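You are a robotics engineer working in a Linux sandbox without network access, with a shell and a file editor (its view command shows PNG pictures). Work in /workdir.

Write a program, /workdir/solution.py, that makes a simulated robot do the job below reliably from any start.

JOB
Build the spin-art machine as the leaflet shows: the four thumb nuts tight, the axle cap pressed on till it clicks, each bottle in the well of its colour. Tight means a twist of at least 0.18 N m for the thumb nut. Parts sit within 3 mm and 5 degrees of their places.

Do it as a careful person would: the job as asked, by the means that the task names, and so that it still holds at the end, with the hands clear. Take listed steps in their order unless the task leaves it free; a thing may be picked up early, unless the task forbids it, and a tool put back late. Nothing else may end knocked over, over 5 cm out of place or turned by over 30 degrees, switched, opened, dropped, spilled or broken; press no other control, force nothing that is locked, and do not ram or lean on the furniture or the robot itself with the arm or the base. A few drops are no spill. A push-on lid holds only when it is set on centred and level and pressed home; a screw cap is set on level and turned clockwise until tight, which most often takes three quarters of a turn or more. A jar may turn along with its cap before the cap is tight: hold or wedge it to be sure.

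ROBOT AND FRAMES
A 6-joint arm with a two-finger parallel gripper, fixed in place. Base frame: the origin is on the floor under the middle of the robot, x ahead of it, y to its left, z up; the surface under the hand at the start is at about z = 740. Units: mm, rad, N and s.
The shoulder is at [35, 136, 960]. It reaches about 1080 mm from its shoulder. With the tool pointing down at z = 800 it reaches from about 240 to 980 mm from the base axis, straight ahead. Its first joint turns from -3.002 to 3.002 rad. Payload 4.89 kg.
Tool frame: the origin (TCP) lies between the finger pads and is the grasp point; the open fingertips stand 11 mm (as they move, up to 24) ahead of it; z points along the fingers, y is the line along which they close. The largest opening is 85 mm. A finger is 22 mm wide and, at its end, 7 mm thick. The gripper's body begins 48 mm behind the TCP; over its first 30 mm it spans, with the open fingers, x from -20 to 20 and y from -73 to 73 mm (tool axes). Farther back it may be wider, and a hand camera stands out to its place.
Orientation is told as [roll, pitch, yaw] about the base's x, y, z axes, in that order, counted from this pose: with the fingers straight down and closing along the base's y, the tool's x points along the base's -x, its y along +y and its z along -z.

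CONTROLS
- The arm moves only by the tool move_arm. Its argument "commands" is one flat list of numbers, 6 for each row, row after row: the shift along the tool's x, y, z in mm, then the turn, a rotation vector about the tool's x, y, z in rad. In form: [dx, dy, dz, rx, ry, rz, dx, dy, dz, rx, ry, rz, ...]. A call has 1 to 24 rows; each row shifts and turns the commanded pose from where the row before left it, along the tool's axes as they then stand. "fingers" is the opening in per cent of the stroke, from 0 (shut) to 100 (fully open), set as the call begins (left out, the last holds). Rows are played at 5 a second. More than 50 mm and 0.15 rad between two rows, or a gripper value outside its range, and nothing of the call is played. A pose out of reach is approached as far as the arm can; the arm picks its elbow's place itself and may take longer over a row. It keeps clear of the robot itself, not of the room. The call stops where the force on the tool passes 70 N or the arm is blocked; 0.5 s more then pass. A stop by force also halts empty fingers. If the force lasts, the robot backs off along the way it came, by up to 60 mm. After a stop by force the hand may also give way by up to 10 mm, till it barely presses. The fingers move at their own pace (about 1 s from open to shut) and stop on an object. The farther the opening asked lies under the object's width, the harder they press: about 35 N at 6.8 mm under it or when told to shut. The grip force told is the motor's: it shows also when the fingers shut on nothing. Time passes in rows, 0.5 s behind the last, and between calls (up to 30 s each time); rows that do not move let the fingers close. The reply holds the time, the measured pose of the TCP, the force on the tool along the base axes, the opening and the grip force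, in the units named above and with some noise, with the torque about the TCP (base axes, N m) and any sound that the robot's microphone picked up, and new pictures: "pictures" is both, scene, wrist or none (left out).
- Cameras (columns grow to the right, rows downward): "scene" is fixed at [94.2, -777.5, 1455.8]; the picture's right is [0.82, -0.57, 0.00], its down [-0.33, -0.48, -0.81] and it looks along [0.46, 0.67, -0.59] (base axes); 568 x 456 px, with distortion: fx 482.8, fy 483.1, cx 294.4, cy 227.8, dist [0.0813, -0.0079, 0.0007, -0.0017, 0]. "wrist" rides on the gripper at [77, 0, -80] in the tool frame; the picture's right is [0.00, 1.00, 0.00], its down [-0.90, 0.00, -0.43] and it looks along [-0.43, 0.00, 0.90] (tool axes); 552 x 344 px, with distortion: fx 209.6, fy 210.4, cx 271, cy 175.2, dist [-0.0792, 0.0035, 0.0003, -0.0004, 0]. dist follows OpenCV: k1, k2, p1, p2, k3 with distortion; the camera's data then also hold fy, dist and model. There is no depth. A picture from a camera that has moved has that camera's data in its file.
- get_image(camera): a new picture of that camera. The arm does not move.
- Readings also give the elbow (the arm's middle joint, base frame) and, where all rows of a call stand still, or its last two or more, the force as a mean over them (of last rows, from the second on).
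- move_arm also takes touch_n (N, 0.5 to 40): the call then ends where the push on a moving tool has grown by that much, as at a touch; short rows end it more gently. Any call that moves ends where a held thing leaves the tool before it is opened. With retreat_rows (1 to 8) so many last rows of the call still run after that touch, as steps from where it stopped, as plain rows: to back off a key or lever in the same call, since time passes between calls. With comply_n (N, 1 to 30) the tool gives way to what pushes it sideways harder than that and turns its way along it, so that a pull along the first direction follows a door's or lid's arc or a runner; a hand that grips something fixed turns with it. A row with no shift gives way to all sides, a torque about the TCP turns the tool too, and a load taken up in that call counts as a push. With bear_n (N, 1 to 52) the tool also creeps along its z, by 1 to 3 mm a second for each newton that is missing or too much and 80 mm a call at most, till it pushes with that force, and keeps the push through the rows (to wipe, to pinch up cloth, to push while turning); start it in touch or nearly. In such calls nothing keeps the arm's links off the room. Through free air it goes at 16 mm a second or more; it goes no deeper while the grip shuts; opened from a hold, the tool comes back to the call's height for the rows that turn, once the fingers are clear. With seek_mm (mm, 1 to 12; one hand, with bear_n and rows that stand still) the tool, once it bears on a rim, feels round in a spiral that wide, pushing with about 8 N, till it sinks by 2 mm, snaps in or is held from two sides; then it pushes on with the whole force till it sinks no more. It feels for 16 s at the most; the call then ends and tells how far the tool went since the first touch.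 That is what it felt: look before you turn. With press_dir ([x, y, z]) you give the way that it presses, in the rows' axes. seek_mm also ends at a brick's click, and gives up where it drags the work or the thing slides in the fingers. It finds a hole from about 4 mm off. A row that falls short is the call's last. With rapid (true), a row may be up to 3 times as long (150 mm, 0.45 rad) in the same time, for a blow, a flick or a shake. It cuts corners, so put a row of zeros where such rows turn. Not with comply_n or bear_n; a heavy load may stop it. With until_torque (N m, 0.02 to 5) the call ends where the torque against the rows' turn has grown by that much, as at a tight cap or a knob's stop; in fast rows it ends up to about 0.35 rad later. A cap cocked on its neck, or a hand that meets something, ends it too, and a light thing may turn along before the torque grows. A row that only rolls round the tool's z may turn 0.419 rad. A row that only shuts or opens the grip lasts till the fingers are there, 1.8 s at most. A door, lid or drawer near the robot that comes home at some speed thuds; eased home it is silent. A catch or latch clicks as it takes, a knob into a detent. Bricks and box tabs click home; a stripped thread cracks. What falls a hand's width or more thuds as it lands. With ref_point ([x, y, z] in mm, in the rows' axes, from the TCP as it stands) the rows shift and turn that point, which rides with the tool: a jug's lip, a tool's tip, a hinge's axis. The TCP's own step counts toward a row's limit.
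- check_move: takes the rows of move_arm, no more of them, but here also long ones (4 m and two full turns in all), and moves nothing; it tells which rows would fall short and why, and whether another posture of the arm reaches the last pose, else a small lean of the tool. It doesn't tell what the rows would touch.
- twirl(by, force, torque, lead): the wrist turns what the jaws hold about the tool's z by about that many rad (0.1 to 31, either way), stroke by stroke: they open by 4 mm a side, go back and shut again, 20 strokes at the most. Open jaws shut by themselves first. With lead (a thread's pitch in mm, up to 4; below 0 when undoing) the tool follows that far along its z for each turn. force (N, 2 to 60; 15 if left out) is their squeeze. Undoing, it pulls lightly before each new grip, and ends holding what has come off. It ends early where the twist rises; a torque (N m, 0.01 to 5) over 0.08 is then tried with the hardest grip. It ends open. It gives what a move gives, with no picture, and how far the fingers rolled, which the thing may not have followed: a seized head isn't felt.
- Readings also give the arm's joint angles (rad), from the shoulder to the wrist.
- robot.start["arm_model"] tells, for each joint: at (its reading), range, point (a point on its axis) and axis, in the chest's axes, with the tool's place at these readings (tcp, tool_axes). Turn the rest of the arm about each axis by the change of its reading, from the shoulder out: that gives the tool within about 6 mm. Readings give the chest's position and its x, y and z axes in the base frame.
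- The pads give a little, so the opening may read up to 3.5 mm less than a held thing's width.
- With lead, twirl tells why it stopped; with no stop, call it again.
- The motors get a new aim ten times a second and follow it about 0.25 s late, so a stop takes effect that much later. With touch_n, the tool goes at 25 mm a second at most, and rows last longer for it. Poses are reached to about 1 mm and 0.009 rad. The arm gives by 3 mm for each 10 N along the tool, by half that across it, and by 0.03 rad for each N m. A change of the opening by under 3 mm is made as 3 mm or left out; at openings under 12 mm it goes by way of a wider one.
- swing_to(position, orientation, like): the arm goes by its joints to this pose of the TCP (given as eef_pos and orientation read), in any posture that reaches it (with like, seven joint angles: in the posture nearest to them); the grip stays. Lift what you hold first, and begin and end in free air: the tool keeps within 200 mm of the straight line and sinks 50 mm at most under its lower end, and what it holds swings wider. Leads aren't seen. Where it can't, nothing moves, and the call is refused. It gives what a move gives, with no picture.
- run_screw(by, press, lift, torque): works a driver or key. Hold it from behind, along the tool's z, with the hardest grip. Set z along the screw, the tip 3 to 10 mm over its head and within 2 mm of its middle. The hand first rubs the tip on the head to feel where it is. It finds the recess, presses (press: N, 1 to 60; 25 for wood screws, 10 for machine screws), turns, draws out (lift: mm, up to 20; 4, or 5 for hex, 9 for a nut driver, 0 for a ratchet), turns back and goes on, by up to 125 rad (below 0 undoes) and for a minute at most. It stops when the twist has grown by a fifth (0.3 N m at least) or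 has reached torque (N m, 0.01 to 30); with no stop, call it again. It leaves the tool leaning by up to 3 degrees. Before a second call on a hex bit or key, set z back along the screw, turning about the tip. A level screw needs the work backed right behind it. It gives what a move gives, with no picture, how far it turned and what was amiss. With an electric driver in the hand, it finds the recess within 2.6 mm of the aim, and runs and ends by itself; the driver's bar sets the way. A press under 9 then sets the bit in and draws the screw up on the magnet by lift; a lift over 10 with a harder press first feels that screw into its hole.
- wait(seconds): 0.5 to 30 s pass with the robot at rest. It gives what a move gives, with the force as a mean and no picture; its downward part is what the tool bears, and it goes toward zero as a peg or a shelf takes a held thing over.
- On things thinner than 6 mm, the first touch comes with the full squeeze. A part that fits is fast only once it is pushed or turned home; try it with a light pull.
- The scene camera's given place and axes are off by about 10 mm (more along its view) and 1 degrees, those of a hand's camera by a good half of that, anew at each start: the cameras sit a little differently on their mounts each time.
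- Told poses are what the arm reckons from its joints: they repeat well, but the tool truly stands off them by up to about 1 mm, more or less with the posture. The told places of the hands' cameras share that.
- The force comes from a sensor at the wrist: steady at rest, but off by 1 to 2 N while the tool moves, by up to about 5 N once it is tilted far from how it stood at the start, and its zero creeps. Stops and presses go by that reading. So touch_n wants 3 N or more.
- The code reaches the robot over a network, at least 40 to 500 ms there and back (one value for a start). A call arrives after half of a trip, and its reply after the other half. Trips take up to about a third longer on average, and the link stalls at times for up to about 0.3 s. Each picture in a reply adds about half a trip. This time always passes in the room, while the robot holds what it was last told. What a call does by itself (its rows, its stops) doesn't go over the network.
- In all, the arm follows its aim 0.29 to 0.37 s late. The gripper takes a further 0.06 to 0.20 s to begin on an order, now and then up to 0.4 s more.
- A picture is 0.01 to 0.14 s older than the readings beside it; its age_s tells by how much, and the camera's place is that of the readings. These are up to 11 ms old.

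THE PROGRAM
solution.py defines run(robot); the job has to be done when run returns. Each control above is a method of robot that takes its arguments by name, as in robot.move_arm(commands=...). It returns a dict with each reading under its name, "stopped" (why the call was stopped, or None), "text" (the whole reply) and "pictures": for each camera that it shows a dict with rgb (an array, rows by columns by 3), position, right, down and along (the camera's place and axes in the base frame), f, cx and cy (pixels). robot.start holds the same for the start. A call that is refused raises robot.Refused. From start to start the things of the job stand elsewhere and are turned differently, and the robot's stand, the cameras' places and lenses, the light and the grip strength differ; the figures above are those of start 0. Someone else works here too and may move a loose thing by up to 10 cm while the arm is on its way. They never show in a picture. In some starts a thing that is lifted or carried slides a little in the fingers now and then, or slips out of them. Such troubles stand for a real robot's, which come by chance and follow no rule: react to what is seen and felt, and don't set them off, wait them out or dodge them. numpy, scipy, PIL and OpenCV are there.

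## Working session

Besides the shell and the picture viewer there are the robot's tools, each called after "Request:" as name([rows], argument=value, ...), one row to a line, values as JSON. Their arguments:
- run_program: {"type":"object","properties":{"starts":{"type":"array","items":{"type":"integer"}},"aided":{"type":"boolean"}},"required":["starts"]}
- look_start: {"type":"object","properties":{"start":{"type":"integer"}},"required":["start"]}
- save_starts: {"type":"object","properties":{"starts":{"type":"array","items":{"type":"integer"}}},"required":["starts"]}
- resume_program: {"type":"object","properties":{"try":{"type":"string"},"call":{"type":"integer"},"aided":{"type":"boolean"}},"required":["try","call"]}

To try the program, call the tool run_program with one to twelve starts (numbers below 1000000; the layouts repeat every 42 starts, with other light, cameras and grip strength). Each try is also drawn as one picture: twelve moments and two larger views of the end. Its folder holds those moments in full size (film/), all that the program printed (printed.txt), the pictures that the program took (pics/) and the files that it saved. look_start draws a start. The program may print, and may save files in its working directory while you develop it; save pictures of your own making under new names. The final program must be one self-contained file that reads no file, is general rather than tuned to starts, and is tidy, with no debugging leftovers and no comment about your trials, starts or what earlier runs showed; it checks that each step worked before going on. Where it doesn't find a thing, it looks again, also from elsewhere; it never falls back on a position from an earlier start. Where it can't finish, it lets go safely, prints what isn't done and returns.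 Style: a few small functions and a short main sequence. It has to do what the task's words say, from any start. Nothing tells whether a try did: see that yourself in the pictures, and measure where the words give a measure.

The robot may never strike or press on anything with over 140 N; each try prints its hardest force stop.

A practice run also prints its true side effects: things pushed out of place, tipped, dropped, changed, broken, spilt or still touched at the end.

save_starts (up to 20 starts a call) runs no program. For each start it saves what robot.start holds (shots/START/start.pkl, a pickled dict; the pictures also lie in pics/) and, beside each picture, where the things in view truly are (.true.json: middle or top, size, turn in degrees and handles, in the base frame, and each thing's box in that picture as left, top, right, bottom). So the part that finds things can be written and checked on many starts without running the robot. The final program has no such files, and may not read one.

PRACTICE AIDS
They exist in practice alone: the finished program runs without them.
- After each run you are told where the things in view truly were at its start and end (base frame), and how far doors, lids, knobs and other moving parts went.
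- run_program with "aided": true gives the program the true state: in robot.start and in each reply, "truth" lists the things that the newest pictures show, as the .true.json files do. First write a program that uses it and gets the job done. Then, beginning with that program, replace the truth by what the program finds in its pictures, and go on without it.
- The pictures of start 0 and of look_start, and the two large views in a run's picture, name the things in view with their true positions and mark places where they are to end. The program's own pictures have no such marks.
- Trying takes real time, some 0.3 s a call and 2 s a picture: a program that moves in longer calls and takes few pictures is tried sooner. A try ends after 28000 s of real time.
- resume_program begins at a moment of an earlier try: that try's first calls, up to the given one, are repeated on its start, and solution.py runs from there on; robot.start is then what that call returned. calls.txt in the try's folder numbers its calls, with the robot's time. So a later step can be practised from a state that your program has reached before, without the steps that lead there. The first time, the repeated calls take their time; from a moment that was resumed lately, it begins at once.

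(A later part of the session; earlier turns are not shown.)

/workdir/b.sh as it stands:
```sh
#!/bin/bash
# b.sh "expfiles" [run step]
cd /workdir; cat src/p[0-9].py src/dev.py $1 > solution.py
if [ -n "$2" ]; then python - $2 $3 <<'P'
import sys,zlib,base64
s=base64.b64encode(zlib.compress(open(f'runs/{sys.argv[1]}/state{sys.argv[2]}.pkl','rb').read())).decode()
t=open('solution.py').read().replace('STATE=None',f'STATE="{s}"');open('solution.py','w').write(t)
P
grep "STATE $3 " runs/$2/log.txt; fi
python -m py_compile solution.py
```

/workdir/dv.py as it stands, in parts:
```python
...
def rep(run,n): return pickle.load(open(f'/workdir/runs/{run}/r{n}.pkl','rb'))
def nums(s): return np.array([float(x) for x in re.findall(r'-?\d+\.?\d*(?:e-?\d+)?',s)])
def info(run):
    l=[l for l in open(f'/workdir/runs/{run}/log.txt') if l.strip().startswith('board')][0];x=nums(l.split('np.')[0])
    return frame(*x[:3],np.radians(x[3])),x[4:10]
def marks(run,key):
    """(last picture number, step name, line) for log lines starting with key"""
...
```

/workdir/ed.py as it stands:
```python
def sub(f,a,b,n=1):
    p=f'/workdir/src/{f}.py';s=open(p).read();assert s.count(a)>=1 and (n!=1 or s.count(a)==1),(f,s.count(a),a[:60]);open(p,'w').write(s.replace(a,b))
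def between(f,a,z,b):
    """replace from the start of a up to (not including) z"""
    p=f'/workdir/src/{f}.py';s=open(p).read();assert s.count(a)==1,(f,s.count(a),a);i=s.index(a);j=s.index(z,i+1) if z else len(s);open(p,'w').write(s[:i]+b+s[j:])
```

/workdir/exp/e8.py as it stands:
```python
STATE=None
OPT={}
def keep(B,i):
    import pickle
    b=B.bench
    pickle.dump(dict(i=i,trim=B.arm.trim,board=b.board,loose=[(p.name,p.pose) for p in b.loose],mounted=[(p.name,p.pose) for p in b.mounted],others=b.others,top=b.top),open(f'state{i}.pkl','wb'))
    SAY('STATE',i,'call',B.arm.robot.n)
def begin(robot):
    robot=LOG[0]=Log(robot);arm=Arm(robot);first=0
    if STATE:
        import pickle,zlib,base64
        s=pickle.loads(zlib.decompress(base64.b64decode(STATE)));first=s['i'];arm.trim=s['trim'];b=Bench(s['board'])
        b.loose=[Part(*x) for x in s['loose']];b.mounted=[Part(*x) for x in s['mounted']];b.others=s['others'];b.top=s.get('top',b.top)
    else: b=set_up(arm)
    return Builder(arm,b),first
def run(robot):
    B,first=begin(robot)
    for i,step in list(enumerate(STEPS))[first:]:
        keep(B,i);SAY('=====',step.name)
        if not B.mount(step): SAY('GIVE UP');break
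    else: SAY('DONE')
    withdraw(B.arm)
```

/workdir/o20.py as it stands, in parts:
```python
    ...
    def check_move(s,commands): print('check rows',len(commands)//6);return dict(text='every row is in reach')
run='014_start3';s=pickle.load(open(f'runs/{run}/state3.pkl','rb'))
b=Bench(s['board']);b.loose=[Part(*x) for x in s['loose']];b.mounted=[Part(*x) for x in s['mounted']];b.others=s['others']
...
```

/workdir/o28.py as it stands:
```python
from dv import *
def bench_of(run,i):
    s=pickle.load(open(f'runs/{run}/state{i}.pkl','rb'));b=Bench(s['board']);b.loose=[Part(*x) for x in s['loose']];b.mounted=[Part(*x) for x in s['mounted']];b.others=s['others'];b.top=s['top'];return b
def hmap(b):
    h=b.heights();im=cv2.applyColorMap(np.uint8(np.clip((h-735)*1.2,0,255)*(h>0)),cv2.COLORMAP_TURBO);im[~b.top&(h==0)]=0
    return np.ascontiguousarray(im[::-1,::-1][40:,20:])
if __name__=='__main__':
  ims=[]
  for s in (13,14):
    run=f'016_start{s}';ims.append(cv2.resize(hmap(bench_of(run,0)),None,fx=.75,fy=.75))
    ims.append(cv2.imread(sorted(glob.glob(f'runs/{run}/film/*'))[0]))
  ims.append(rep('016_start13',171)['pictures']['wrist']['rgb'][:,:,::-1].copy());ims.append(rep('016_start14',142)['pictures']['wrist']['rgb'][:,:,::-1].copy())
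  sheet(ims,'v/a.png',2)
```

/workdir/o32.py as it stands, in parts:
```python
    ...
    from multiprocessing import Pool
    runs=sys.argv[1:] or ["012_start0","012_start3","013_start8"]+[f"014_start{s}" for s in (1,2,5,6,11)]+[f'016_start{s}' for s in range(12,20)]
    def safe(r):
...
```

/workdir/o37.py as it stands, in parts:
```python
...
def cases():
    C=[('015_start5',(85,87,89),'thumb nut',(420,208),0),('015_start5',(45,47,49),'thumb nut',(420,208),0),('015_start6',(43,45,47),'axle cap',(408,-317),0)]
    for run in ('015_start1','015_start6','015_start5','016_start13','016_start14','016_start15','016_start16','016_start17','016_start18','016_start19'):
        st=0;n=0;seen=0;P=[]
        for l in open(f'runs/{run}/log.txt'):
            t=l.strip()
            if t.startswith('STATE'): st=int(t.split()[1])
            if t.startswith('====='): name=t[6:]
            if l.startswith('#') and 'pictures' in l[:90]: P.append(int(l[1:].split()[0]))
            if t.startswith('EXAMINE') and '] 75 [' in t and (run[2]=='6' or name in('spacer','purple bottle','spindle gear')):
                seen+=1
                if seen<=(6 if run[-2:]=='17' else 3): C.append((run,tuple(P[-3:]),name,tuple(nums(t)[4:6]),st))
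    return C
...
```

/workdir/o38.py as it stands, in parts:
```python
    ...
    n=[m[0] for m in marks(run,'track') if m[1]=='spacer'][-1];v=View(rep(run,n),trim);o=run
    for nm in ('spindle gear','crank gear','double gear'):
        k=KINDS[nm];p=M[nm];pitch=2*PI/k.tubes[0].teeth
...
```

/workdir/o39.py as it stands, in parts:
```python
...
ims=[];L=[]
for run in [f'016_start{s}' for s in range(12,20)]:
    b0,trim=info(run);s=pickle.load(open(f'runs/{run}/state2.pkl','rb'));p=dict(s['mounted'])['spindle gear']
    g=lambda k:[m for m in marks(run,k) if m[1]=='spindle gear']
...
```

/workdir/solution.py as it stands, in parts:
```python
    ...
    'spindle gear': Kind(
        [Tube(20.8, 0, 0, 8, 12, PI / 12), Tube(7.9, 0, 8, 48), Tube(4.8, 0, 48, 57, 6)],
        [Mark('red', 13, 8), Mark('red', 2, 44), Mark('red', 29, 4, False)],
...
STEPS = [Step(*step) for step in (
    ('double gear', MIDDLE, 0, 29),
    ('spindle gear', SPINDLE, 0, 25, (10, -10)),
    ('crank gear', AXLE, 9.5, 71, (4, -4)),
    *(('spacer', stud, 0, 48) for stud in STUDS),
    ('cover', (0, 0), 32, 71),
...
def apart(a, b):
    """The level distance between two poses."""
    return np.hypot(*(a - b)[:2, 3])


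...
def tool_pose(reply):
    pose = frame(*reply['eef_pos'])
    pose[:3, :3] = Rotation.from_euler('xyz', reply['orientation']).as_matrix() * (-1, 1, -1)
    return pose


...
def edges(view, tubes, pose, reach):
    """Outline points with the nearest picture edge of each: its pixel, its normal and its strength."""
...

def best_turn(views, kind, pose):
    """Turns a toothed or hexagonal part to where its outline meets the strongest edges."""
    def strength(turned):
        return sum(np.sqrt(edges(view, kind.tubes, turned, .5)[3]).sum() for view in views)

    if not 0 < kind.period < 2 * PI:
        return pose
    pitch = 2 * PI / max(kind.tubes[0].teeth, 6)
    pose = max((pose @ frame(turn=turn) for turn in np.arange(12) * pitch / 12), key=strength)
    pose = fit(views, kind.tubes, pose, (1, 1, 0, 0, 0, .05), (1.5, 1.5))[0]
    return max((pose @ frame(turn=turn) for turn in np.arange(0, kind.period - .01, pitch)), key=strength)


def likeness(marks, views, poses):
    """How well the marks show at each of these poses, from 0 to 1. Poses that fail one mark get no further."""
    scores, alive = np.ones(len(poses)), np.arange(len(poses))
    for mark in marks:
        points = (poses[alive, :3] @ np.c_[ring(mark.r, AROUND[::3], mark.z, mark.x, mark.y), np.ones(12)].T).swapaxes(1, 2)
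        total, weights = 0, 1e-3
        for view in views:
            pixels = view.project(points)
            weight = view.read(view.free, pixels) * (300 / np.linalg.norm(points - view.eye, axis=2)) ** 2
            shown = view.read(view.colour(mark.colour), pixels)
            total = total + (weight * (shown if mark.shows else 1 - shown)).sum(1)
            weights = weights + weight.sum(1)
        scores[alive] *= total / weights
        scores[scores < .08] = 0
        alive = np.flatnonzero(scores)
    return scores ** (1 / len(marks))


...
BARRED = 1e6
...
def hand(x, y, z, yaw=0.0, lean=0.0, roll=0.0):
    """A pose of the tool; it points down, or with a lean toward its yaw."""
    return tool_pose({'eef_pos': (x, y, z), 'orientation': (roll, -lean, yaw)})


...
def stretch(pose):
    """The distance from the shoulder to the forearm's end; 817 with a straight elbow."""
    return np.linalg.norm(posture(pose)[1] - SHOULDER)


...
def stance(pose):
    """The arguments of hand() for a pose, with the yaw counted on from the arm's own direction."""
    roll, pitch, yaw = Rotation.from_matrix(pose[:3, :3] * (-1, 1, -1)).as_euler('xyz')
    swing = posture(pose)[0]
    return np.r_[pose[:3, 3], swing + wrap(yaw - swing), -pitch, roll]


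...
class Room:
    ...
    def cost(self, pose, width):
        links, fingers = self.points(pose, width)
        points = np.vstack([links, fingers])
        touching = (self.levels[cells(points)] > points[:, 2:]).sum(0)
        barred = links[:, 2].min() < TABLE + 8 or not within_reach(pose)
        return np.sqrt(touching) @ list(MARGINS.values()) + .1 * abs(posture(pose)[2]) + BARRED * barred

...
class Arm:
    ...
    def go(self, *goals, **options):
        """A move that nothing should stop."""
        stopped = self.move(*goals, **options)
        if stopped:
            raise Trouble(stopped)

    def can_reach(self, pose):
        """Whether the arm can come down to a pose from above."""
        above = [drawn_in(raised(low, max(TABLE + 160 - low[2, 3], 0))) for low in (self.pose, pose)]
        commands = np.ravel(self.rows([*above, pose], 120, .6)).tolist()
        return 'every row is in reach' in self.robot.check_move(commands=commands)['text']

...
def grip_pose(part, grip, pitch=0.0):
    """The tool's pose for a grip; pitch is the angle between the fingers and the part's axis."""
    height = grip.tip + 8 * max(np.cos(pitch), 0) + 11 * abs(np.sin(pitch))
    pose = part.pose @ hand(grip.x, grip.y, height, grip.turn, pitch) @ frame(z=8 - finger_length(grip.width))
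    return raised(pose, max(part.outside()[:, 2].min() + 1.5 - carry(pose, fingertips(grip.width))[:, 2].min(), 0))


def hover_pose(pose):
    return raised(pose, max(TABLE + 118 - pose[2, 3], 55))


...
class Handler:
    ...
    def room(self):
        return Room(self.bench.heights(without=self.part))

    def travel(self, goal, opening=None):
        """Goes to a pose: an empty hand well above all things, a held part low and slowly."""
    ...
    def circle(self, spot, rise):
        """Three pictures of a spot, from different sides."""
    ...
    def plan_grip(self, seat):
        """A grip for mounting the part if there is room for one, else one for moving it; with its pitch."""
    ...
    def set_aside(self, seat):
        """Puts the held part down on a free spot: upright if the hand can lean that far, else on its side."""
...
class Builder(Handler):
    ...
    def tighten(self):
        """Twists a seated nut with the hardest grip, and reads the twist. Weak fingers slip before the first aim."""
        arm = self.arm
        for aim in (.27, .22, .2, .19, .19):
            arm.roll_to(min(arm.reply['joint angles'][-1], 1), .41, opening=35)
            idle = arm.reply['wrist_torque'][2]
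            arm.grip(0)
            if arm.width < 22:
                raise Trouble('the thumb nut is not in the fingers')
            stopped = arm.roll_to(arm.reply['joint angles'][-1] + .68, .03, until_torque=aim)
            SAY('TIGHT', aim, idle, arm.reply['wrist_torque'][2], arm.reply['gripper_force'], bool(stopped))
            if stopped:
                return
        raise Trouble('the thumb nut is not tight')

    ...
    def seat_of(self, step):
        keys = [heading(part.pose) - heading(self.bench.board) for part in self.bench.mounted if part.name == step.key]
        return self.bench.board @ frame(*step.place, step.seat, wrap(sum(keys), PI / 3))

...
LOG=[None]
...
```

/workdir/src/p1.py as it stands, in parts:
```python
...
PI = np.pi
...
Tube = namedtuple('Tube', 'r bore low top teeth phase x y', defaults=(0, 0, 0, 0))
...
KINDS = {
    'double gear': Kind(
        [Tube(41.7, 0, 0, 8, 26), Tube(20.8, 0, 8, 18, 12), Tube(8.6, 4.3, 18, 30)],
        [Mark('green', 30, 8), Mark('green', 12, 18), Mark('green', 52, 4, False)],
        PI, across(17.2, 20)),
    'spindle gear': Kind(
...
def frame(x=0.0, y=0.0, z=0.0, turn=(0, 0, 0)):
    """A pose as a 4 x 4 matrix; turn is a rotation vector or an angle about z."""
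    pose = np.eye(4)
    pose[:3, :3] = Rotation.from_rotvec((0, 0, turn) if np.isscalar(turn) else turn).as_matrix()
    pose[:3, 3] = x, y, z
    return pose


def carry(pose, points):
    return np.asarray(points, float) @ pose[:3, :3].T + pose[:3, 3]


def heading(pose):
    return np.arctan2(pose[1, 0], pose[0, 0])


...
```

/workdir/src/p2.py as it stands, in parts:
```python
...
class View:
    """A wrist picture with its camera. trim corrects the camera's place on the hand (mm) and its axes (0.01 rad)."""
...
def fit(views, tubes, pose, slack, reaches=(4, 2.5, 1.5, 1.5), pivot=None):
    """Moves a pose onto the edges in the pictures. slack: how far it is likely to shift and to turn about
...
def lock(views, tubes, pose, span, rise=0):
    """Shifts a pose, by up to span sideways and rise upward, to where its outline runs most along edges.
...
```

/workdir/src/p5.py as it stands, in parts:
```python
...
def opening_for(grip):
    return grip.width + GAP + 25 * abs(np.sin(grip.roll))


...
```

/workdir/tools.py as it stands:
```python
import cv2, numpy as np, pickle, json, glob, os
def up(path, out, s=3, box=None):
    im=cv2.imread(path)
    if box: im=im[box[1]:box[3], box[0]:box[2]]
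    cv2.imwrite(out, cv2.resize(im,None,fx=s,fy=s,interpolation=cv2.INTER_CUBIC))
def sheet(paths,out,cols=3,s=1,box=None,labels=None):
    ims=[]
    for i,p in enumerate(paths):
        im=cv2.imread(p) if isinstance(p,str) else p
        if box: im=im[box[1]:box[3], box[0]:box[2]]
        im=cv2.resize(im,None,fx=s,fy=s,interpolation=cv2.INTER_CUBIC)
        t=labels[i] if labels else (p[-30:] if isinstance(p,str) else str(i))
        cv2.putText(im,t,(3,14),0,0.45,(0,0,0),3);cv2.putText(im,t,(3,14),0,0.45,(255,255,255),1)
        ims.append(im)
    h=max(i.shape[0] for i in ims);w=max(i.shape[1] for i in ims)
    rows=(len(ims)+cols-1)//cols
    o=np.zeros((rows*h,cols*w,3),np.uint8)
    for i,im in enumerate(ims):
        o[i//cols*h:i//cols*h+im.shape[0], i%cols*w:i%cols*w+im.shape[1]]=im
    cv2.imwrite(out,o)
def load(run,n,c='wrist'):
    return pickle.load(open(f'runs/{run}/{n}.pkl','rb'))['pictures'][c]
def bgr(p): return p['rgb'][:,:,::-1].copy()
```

View /workdir/v/a.png

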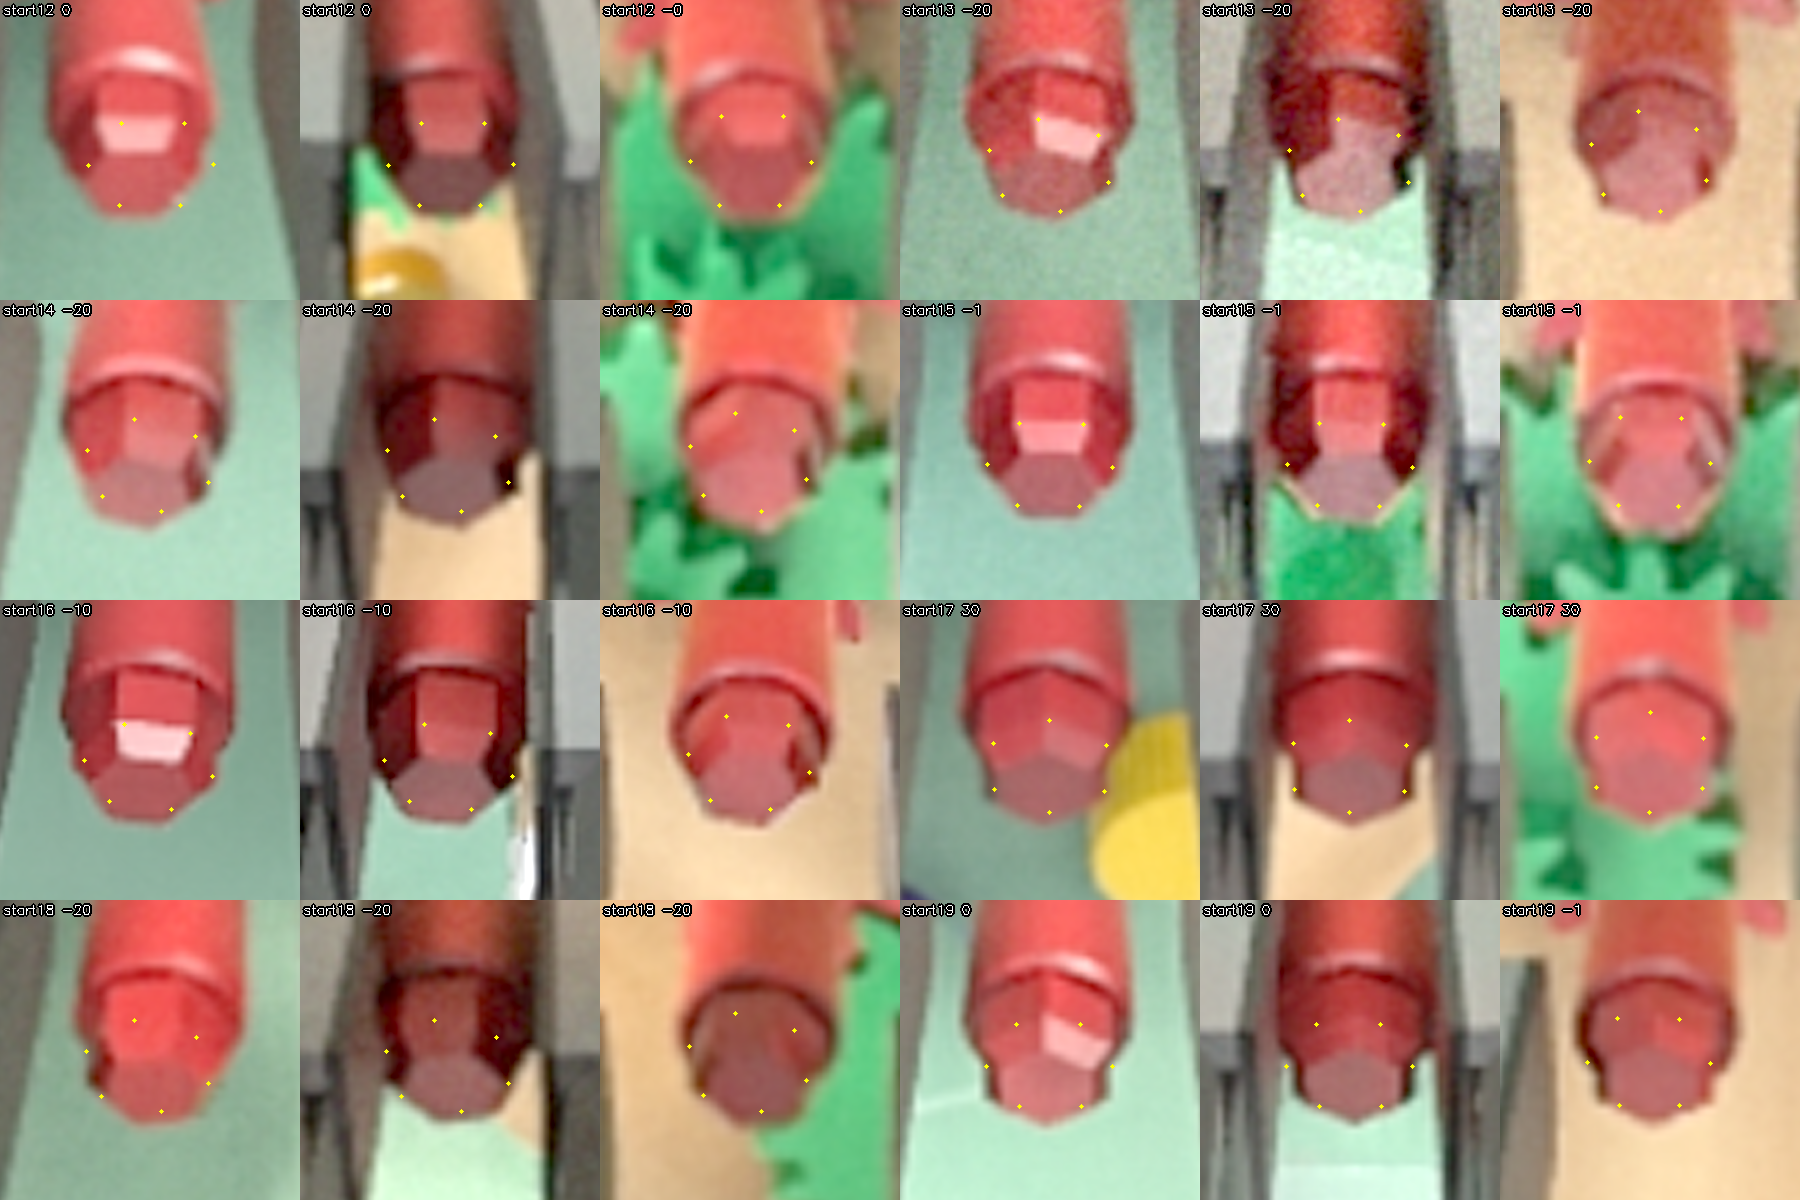

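```bash
cd /workdir; cat > o40.py <<'P'
from dv import *
T={'spindle gear':[[Tube(4.8,0,48,57,6)],[Tube(4.4,0,54,57.5,6)],[Tube(5,0,48,54.5,6),Tube(4.3,0,54.5,57.5,6)]],
   'crank gear':[KINDS['crank gear'].tubes[2:],[Tube(7.3,4.2,48,51,6)]],'double gear':[KINDS['double gear'].tubes[1:]]}
for nm in T:
  for run in [f'016_start{s}' for s in range(12,20)]+[f'014_start{s}' for s in (1,2,3,5,6,11)]:
    try:
        b0,trim=info(run);s=pickle.load(open(f'runs/{run}/state3.pkl' if nm=='crank gear' else f'runs/{run}/state2.pkl','rb'));p=dict(s['mounted'])[nm]
    except Exception: continue
    g=lambda k:[m for m in marks(run,k) if m[1]==nm]
    m=g('in hand')[-1];v=View(rep(run,m[0]),trim);x=nums(m[2]);vc=View(rep(run,g('close')[-1][0]),trim);xc=nums(g('close')[-1][2])
    held=np.linalg.inv(v.tool)@frame(*carry(v.tool,xc[3:6]),heading(p));q=vc.tool@held;q=frame(*q[:3,3],heading(q));k=KINDS[nm]
    q=fit([vc],k.tubes,q,(1,1,1,0,0,.03),(2,1.5))[0]
    o=f'{run[4:]} {nm[:7]}';pitch=2*PI/k.tubes[0].teeth
    for tubes in T[nm]:
        sc=[lock([vc],tubes,fit([vc],tubes,q@frame(turn=t),(.5,.5,.5,0,0,0),(2,1.5))[0],0)[1] for t in np.arange(0,k.period-.01,pitch)]
        o+=' | '+' '.join(f'{100*a:.0f}' for a in sc)
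    print(o)
P
python o40.py
```

```text
start12 spindle | 30 13 | 46 19 | 42 18
start13 spindle | 33 19 | 50 21 | 48 19
start14 spindle | 41 18 | 44 7 | 43 10
start15 spindle | 34 9 | 53 9 | 45 12
start16 spindle | 36 21 | 51 20 | 51 20
start17 spindle | 34 25 | 48 22 | 46 22
start18 spindle | 23 44 | 15 35 | 18 33
start19 spindle | 20 34 | 22 48 | 21 53
start1 spindle | 23 40 | 32 40 | 25 40
start2 spindle | 27 39 | 27 51 | 28 44
start3 spindle | 25 39 | 17 32 | 20 33
start5 spindle | 14 26 | 20 42 | 20 41
start6 spindle | 32 15 | 50 22 | 45 18
start11 spindle | 32 19 | 49 13 | 45 18
start13 crank g | 53 41 37 35 37 | 50 43 34 34 43
start14 crank g | 54 49 38 39 50 | 56 50 45 46 50
start15 crank g | 62 46 38 36 51 | 53 48 39 35 38
start17 crank g | 58 45 40 37 46 | 58 48 40 38 47
start18 crank g | 64 45 42 42 47 | 63 53 44 50 54
start19 crank g | 63 42 32 38 51 | 56 50 44 40 53
start1 crank g | 58 42 37 41 51 | 60 52 43 40 48
start2 crank g | 56 42 40 36 48 | 53 46 38 33 40
start3 crank g | 58 40 35 36 47 | 62 55 47 44 53
start5 crank g | 67 45 36 38 43 | 54 46 37 38 43
start6 crank g | 61 51 39 35 46 | 56 48 35 37 40
start11 crank g | 57 43 40 38 45 | 50 45 39 42 46
start12 double  | 45 34 33 27 34 30 38 29 34 48 38 47 28
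start13 double  | 34 30 42 36 38 30 26 24 31 31 32 33 34
start14 double  | 52 36 53 30 42 34 28 26 30 33 31 46 35
start15 double  | 46 29 41 36 35 31 31 17 33 35 28 37 31
start16 double  | 51 42 48 40 41 36 32 35 32 25 33 48 36
start17 double  | 42 38 41 34 29 25 36 31 30 34 34 46 32
start18 double  | 47 34 43 37 43 39 31 25 30 36 36 43 34
start19 double  | 47 43 39 39 36 34 33 34 33 33 33 45 37
start1 double  | 36 30 35 32 26 32 31 28 33 26 30 37 33
start2 double  | 40 34 43 36 30 29 29 31 29 32 29 36 35
start3 double  | 52 38 47 38 32 33 39 36 34 40 35 50 42
start5 double  | 39 35 42 32 31 35 33 26 29 23 35 37 35
start6 double  | 36 30 35 30 29 34 35 34 31 33 32 35 29
start11 double  | 43 29 32 27 31 28 36 26 32 34 30 38 32
```

```bash
cd /workdir; python - <<'P'
from ed import *
sub('p1',"Tube(4.8, 0, 48, 57, 6)],","Tube(5, 0, 48, 54.5, 6),\n         Tube(4.3, 0, 54.5, 57.5, 6)],")
between('p2','def best_turn(','def likeness(','''def best_turn(views, kind, pose):
    """Turns a toothed or hexagonal part to where its outline meets the edges best: first by its teeth,
    then, a tooth at a time, by its hexagon or its other teeth."""
    def strength(turned):
        return sum(np.sqrt(edges(view, kind.tubes, turned, .5)[3]).sum() for view in views)

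    def hexagon_support(turned):
        return lock(views, hexagon, fit(views, hexagon, turned, (.5, .5, .5, 0, 0, 0), (2, 1.5))[0], 0)[1]

    if not 0 < kind.period < 2 * PI:
        return pose
    pitch, hexagon = 2 * PI / max(kind.tubes[0].teeth, 6), [tube for tube in kind.tubes if tube.teeth == 6]
    pose = max((pose @ frame(turn=turn) for turn in np.arange(12) * pitch / 12), key=strength)
    pose = fit(views, kind.tubes, pose, (1, 1, 0, 0, 0, .05), (1.5, 1.5))[0]
    return max((pose @ frame(turn=turn) for turn in np.arange(0, kind.period - .01, pitch)),
               key=hexagon_support if hexagon else strength)


''')
P
./b.sh "exp/e8.py"; python -m pyflakes solution.py 2>/dev/null | head; cat > o41.py <<'P'
# dry run with a kinematic fake robot replaying nothing: only checks planning code paths
from dv import *
from o28 import bench_of
class R:
    Refused=KeyError
    def __init__(s): s.T=hand(680,190,935);s.w=85;s.start=s.rep()
    def rep(s):
        e=Rotation.from_matrix(s.T[:3,:3]*(-1,1,-1)).as_euler('xyz');return {'eef_pos':s.T[:3,3].copy(),'orientation':e,'width':s.w,'text':'','stopped':None,'gripper_force':30}
    def move_arm(s,commands,fingers=None,**k):
        for r in np.reshape(commands,(-1,6)):
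            assert np.linalg.norm(r[:3])<50 and (np.linalg.norm(r[3:])<.15),r
            s.T=s.T@frame(*r[:3],r[3:]);s.worst=max(s.worst,(room.cost(s.T,s.w)%BARRED,round(stretch(s.T)),stance(s.T).round(2).tolist()));s.ms=max(s.ms,stretch(s.T))
        return s.rep()
    def check_move(s,commands): assert len(commands)<=144; return {'text':'every row is in reach'}
LOG.append(1)
for run,st,xy in (('016_start13',6,(975,450)),('016_start14',6,(904,621)),('016_start18',15,(887,94))):
    b=bench_of(run,st);r=R();H=Builder(Arm(r),b);H.part=part=min(b.loose,key=lambda p:apart(p.pose,frame(*xy)));room=H.room();r.worst=(0,);r.ms=0;seat=H.seat_of(STEPS[st])
    g=H.plan_grip(seat);q=grip_pose(part,g);r.w=opening_for(g);H.travel(hover_pose(q));print('to hover',r.worst,r.ms)
    H.arm.go(q);H.held=np.linalg.inv(grip_pose(part,g._replace(roll=0)))@part.pose;r.w=H.arm.width=g.width;r.worst=(0,);H.set_aside(seat);print('aside',r.worst,r.ms,part.pose[:3,3]);H.plan_grip(seat)
    H.look=lambda:print('   look',stance(r.T),round(stretch(r.T)));r.w=85;r.worst=(0,);H.circle(np.r_[xy,756],75);print(r.worst)
P
python o41.py
```

```text
    plan lean spacer [974.59 449.68] cost 118.4 [17.6  12.    4.89  0.    0.    0.26  0.6 ] [-80.    15.    34.38]
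to hover (np.float64(0.16259663261007518), 809, [964.96, 451.5, 901.76, -1.4, 0.26, 0.6]) 808.6990409684406
    aside [790.   336.   739.62] pitch 15 [-88.47  15.     0.  ] tilt 0
    down at -20.0
aside (np.float64(7.460332865079563), 805, [964.96, 451.5, 802.0, -1.4, 0.26, 0.6]) 808.6990409684406 [790.   336.   739.62]
    plan spacer [790. 336.] cost 0.0
   look [855.24 396.37 921.     0.93  -0.     0.  ] 804
   look [858.02 429.1  831.    -0.57  -0.     0.  ] 804
   look [848.38 426.96 891.    -1.77  -0.     0.  ] 805
(np.float64(0.5585155314085966), 805, [848.38, 426.96, 891.0, -1.77, -0.0, 0.0])
    plan lean spacer [904.38 620.65] cost 1364.6 [17.6  12.    4.36  0.    0.   -0.52  0.6 ] [-110.    -30.     34.38]
to hover (np.float64(42.56031850263057), 798, [893.48, 617.49, 858.0, -1.92, -0.52, 0.6]) 802.7952112208208
    aside [742.   480.   739.62] pitch -30 [186.98 -30.     0.  ] tilt 0
    down at -20.0
aside (np.float64(32.68300766700538), 799, [893.48, 617.49, 802.23, -1.92, -0.52, 0.6]) 809.3923903533957 [742.   480.   739.62]
    plan spacer [742. 480.] cost 0.0
   look [767.98 566.58 831.    -1.59  -0.     0.  ] 805
   look [771.5  561.74 831.    -0.09  -0.    -0.  ] 805
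   look [783.24 534.57 881.     1.41  -0.     0.  ] 806
(np.float64(0.6592622577113321), 805, [767.98, 566.58, 831.0, -1.59, -0.0, 0.0])
    plan lean crank [887.49  94.35] cost 0.0 [16.   20.    1.57 35.7   0.    0.    0.  ] [-4.48 -0.    0.  ]
to hover (np.float64(0.006990621640578943), 589, [705.55, 173.06, 915.1, -0.01, -0.0, 0.0]) 729.4237000329314
    aside [875.27   9.42 740.02] pitch 0 [48.73 -0.    0.  ] tilt 0
    down at -20.0
aside (np.float64(32.0370656227051), 733, [902.1, -14.13, 764.28, 0.85, -0.0, 0.0]) 735.9910547515129 [875.27   9.42 740.02]
    plan crank [875.27   9.42] cost 0.6
   look [900.65 114.94 831.    -2.15  -0.     0.  ] 746
   look [862.03  95.21 831.    -0.05  -0.     0.  ] 706
   look [898.56  71.83 831.     2.05  -0.     0.  ] 740
(np.float64(0.212592100738547), 748, [898.56, 71.83, 875.14, 2.05, -0.0, 0.0])
```

```bash
cd /workdir && ls && ls runs | tail -20 && wc -l src/*.py solution.py && cat b.sh && cat exp/e8.py
```

```text
__pycache__
b.sh
boards.pkl
dv.py
ed.py
exp
fx.pkl
lib0.py
o1.py
o10.py
o11.py
o12.py
o13.py
o14.py
o15.py
o16.py
o17.py
o18.py
o19.py
o2.py
o20.py
o21.py
o22.py
o23.py
o24.py
o25.py
o26.py
o27.py
o28.py
o29.py
o3.py
o30.py
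o31.py
o32.py
o33.py
o34.py
o35.py
o36.py
o37.py
o38.py
o39.py
o4.py
o40.py
o41.py
o5.py
o6.py
o7.py
o8.py
o9.py
pics
runs
sec.sh
shots
solution.py
src
src_old1
src_old2
src_old3
start0
t1.py
t2.py
t3.py
t4.py
t5.py
t6.py
tools.py
v
vis0.py
013_start11
013_start3
013_start8
014_start1
014_start11
014_start2
014_start3
014_start5
014_start6
015_start1
015_start5
015_start6
016_start12
016_start13
016_start14
016_start15
016_start16
016_start17
016_start18
016_start19
    25 src/dev.py
   233 src/p1.py
   412 src/p2.py
   181 src/p3.py
   203 src/p4.py
   255 src/p5.py
   272 src/p6.py
  1603 solution.py
  3184 total
#!/bin/bash
# b.sh "expfiles" [run step]
cd /workdir; cat src/p[0-9].py src/dev.py $1 > solution.py
if [ -n "$2" ]; then python - $2 $3 <<'P'
import sys,zlib,base64
s=base64.b64encode(zlib.compress(open(f'runs/{sys.argv[1]}/state{sys.argv[2]}.pkl','rb').read())).decode()
t=open('solution.py').read().replace('STATE=None',f'STATE="{s}"');open('solution.py','w').write(t)
P
grep "STATE $3 " runs/$2/log.txt; fi
python -m py_compile solution.py
STATE=None
OPT={}
def keep(B,i):
    import pickle
    b=B.bench
    pickle.dump(dict(i=i,trim=B.arm.trim,board=b.board,loose=[(p.name,p.pose) for p in b.loose],mounted=[(p.name,p.pose) for p in b.mounted],others=b.others,top=b.top),open(f'state{i}.pkl','wb'))
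    SAY('STATE',i,'call',B.arm.robot.n)
def begin(robot):
    robot=LOG[0]=Log(robot);arm=Arm(robot);first=0
    if STATE:
        import pickle,zlib,base64
        s=pickle.loads(zlib.decompress(base64.b64decode(STATE)));first=s['i'];arm.trim=s['trim'];b=Bench(s['board'])
        b.loose=[Part(*x) for x in s['loose']];b.mounted=[Part(*x) for x in s['mounted']];b.others=s['others'];b.top=s.get('top',b.top)
    else: b=set_up(arm)
    return Builder(arm,b),first
def run(robot):
    B,first=begin(robot)
    for i,step in list(enumerate(STEPS))[first:]:
        keep(B,i);SAY('=====',step.name)
        if not B.mount(step): SAY('GIVE UP');break
    else: SAY('DONE')
    withdraw(B.arm)
```

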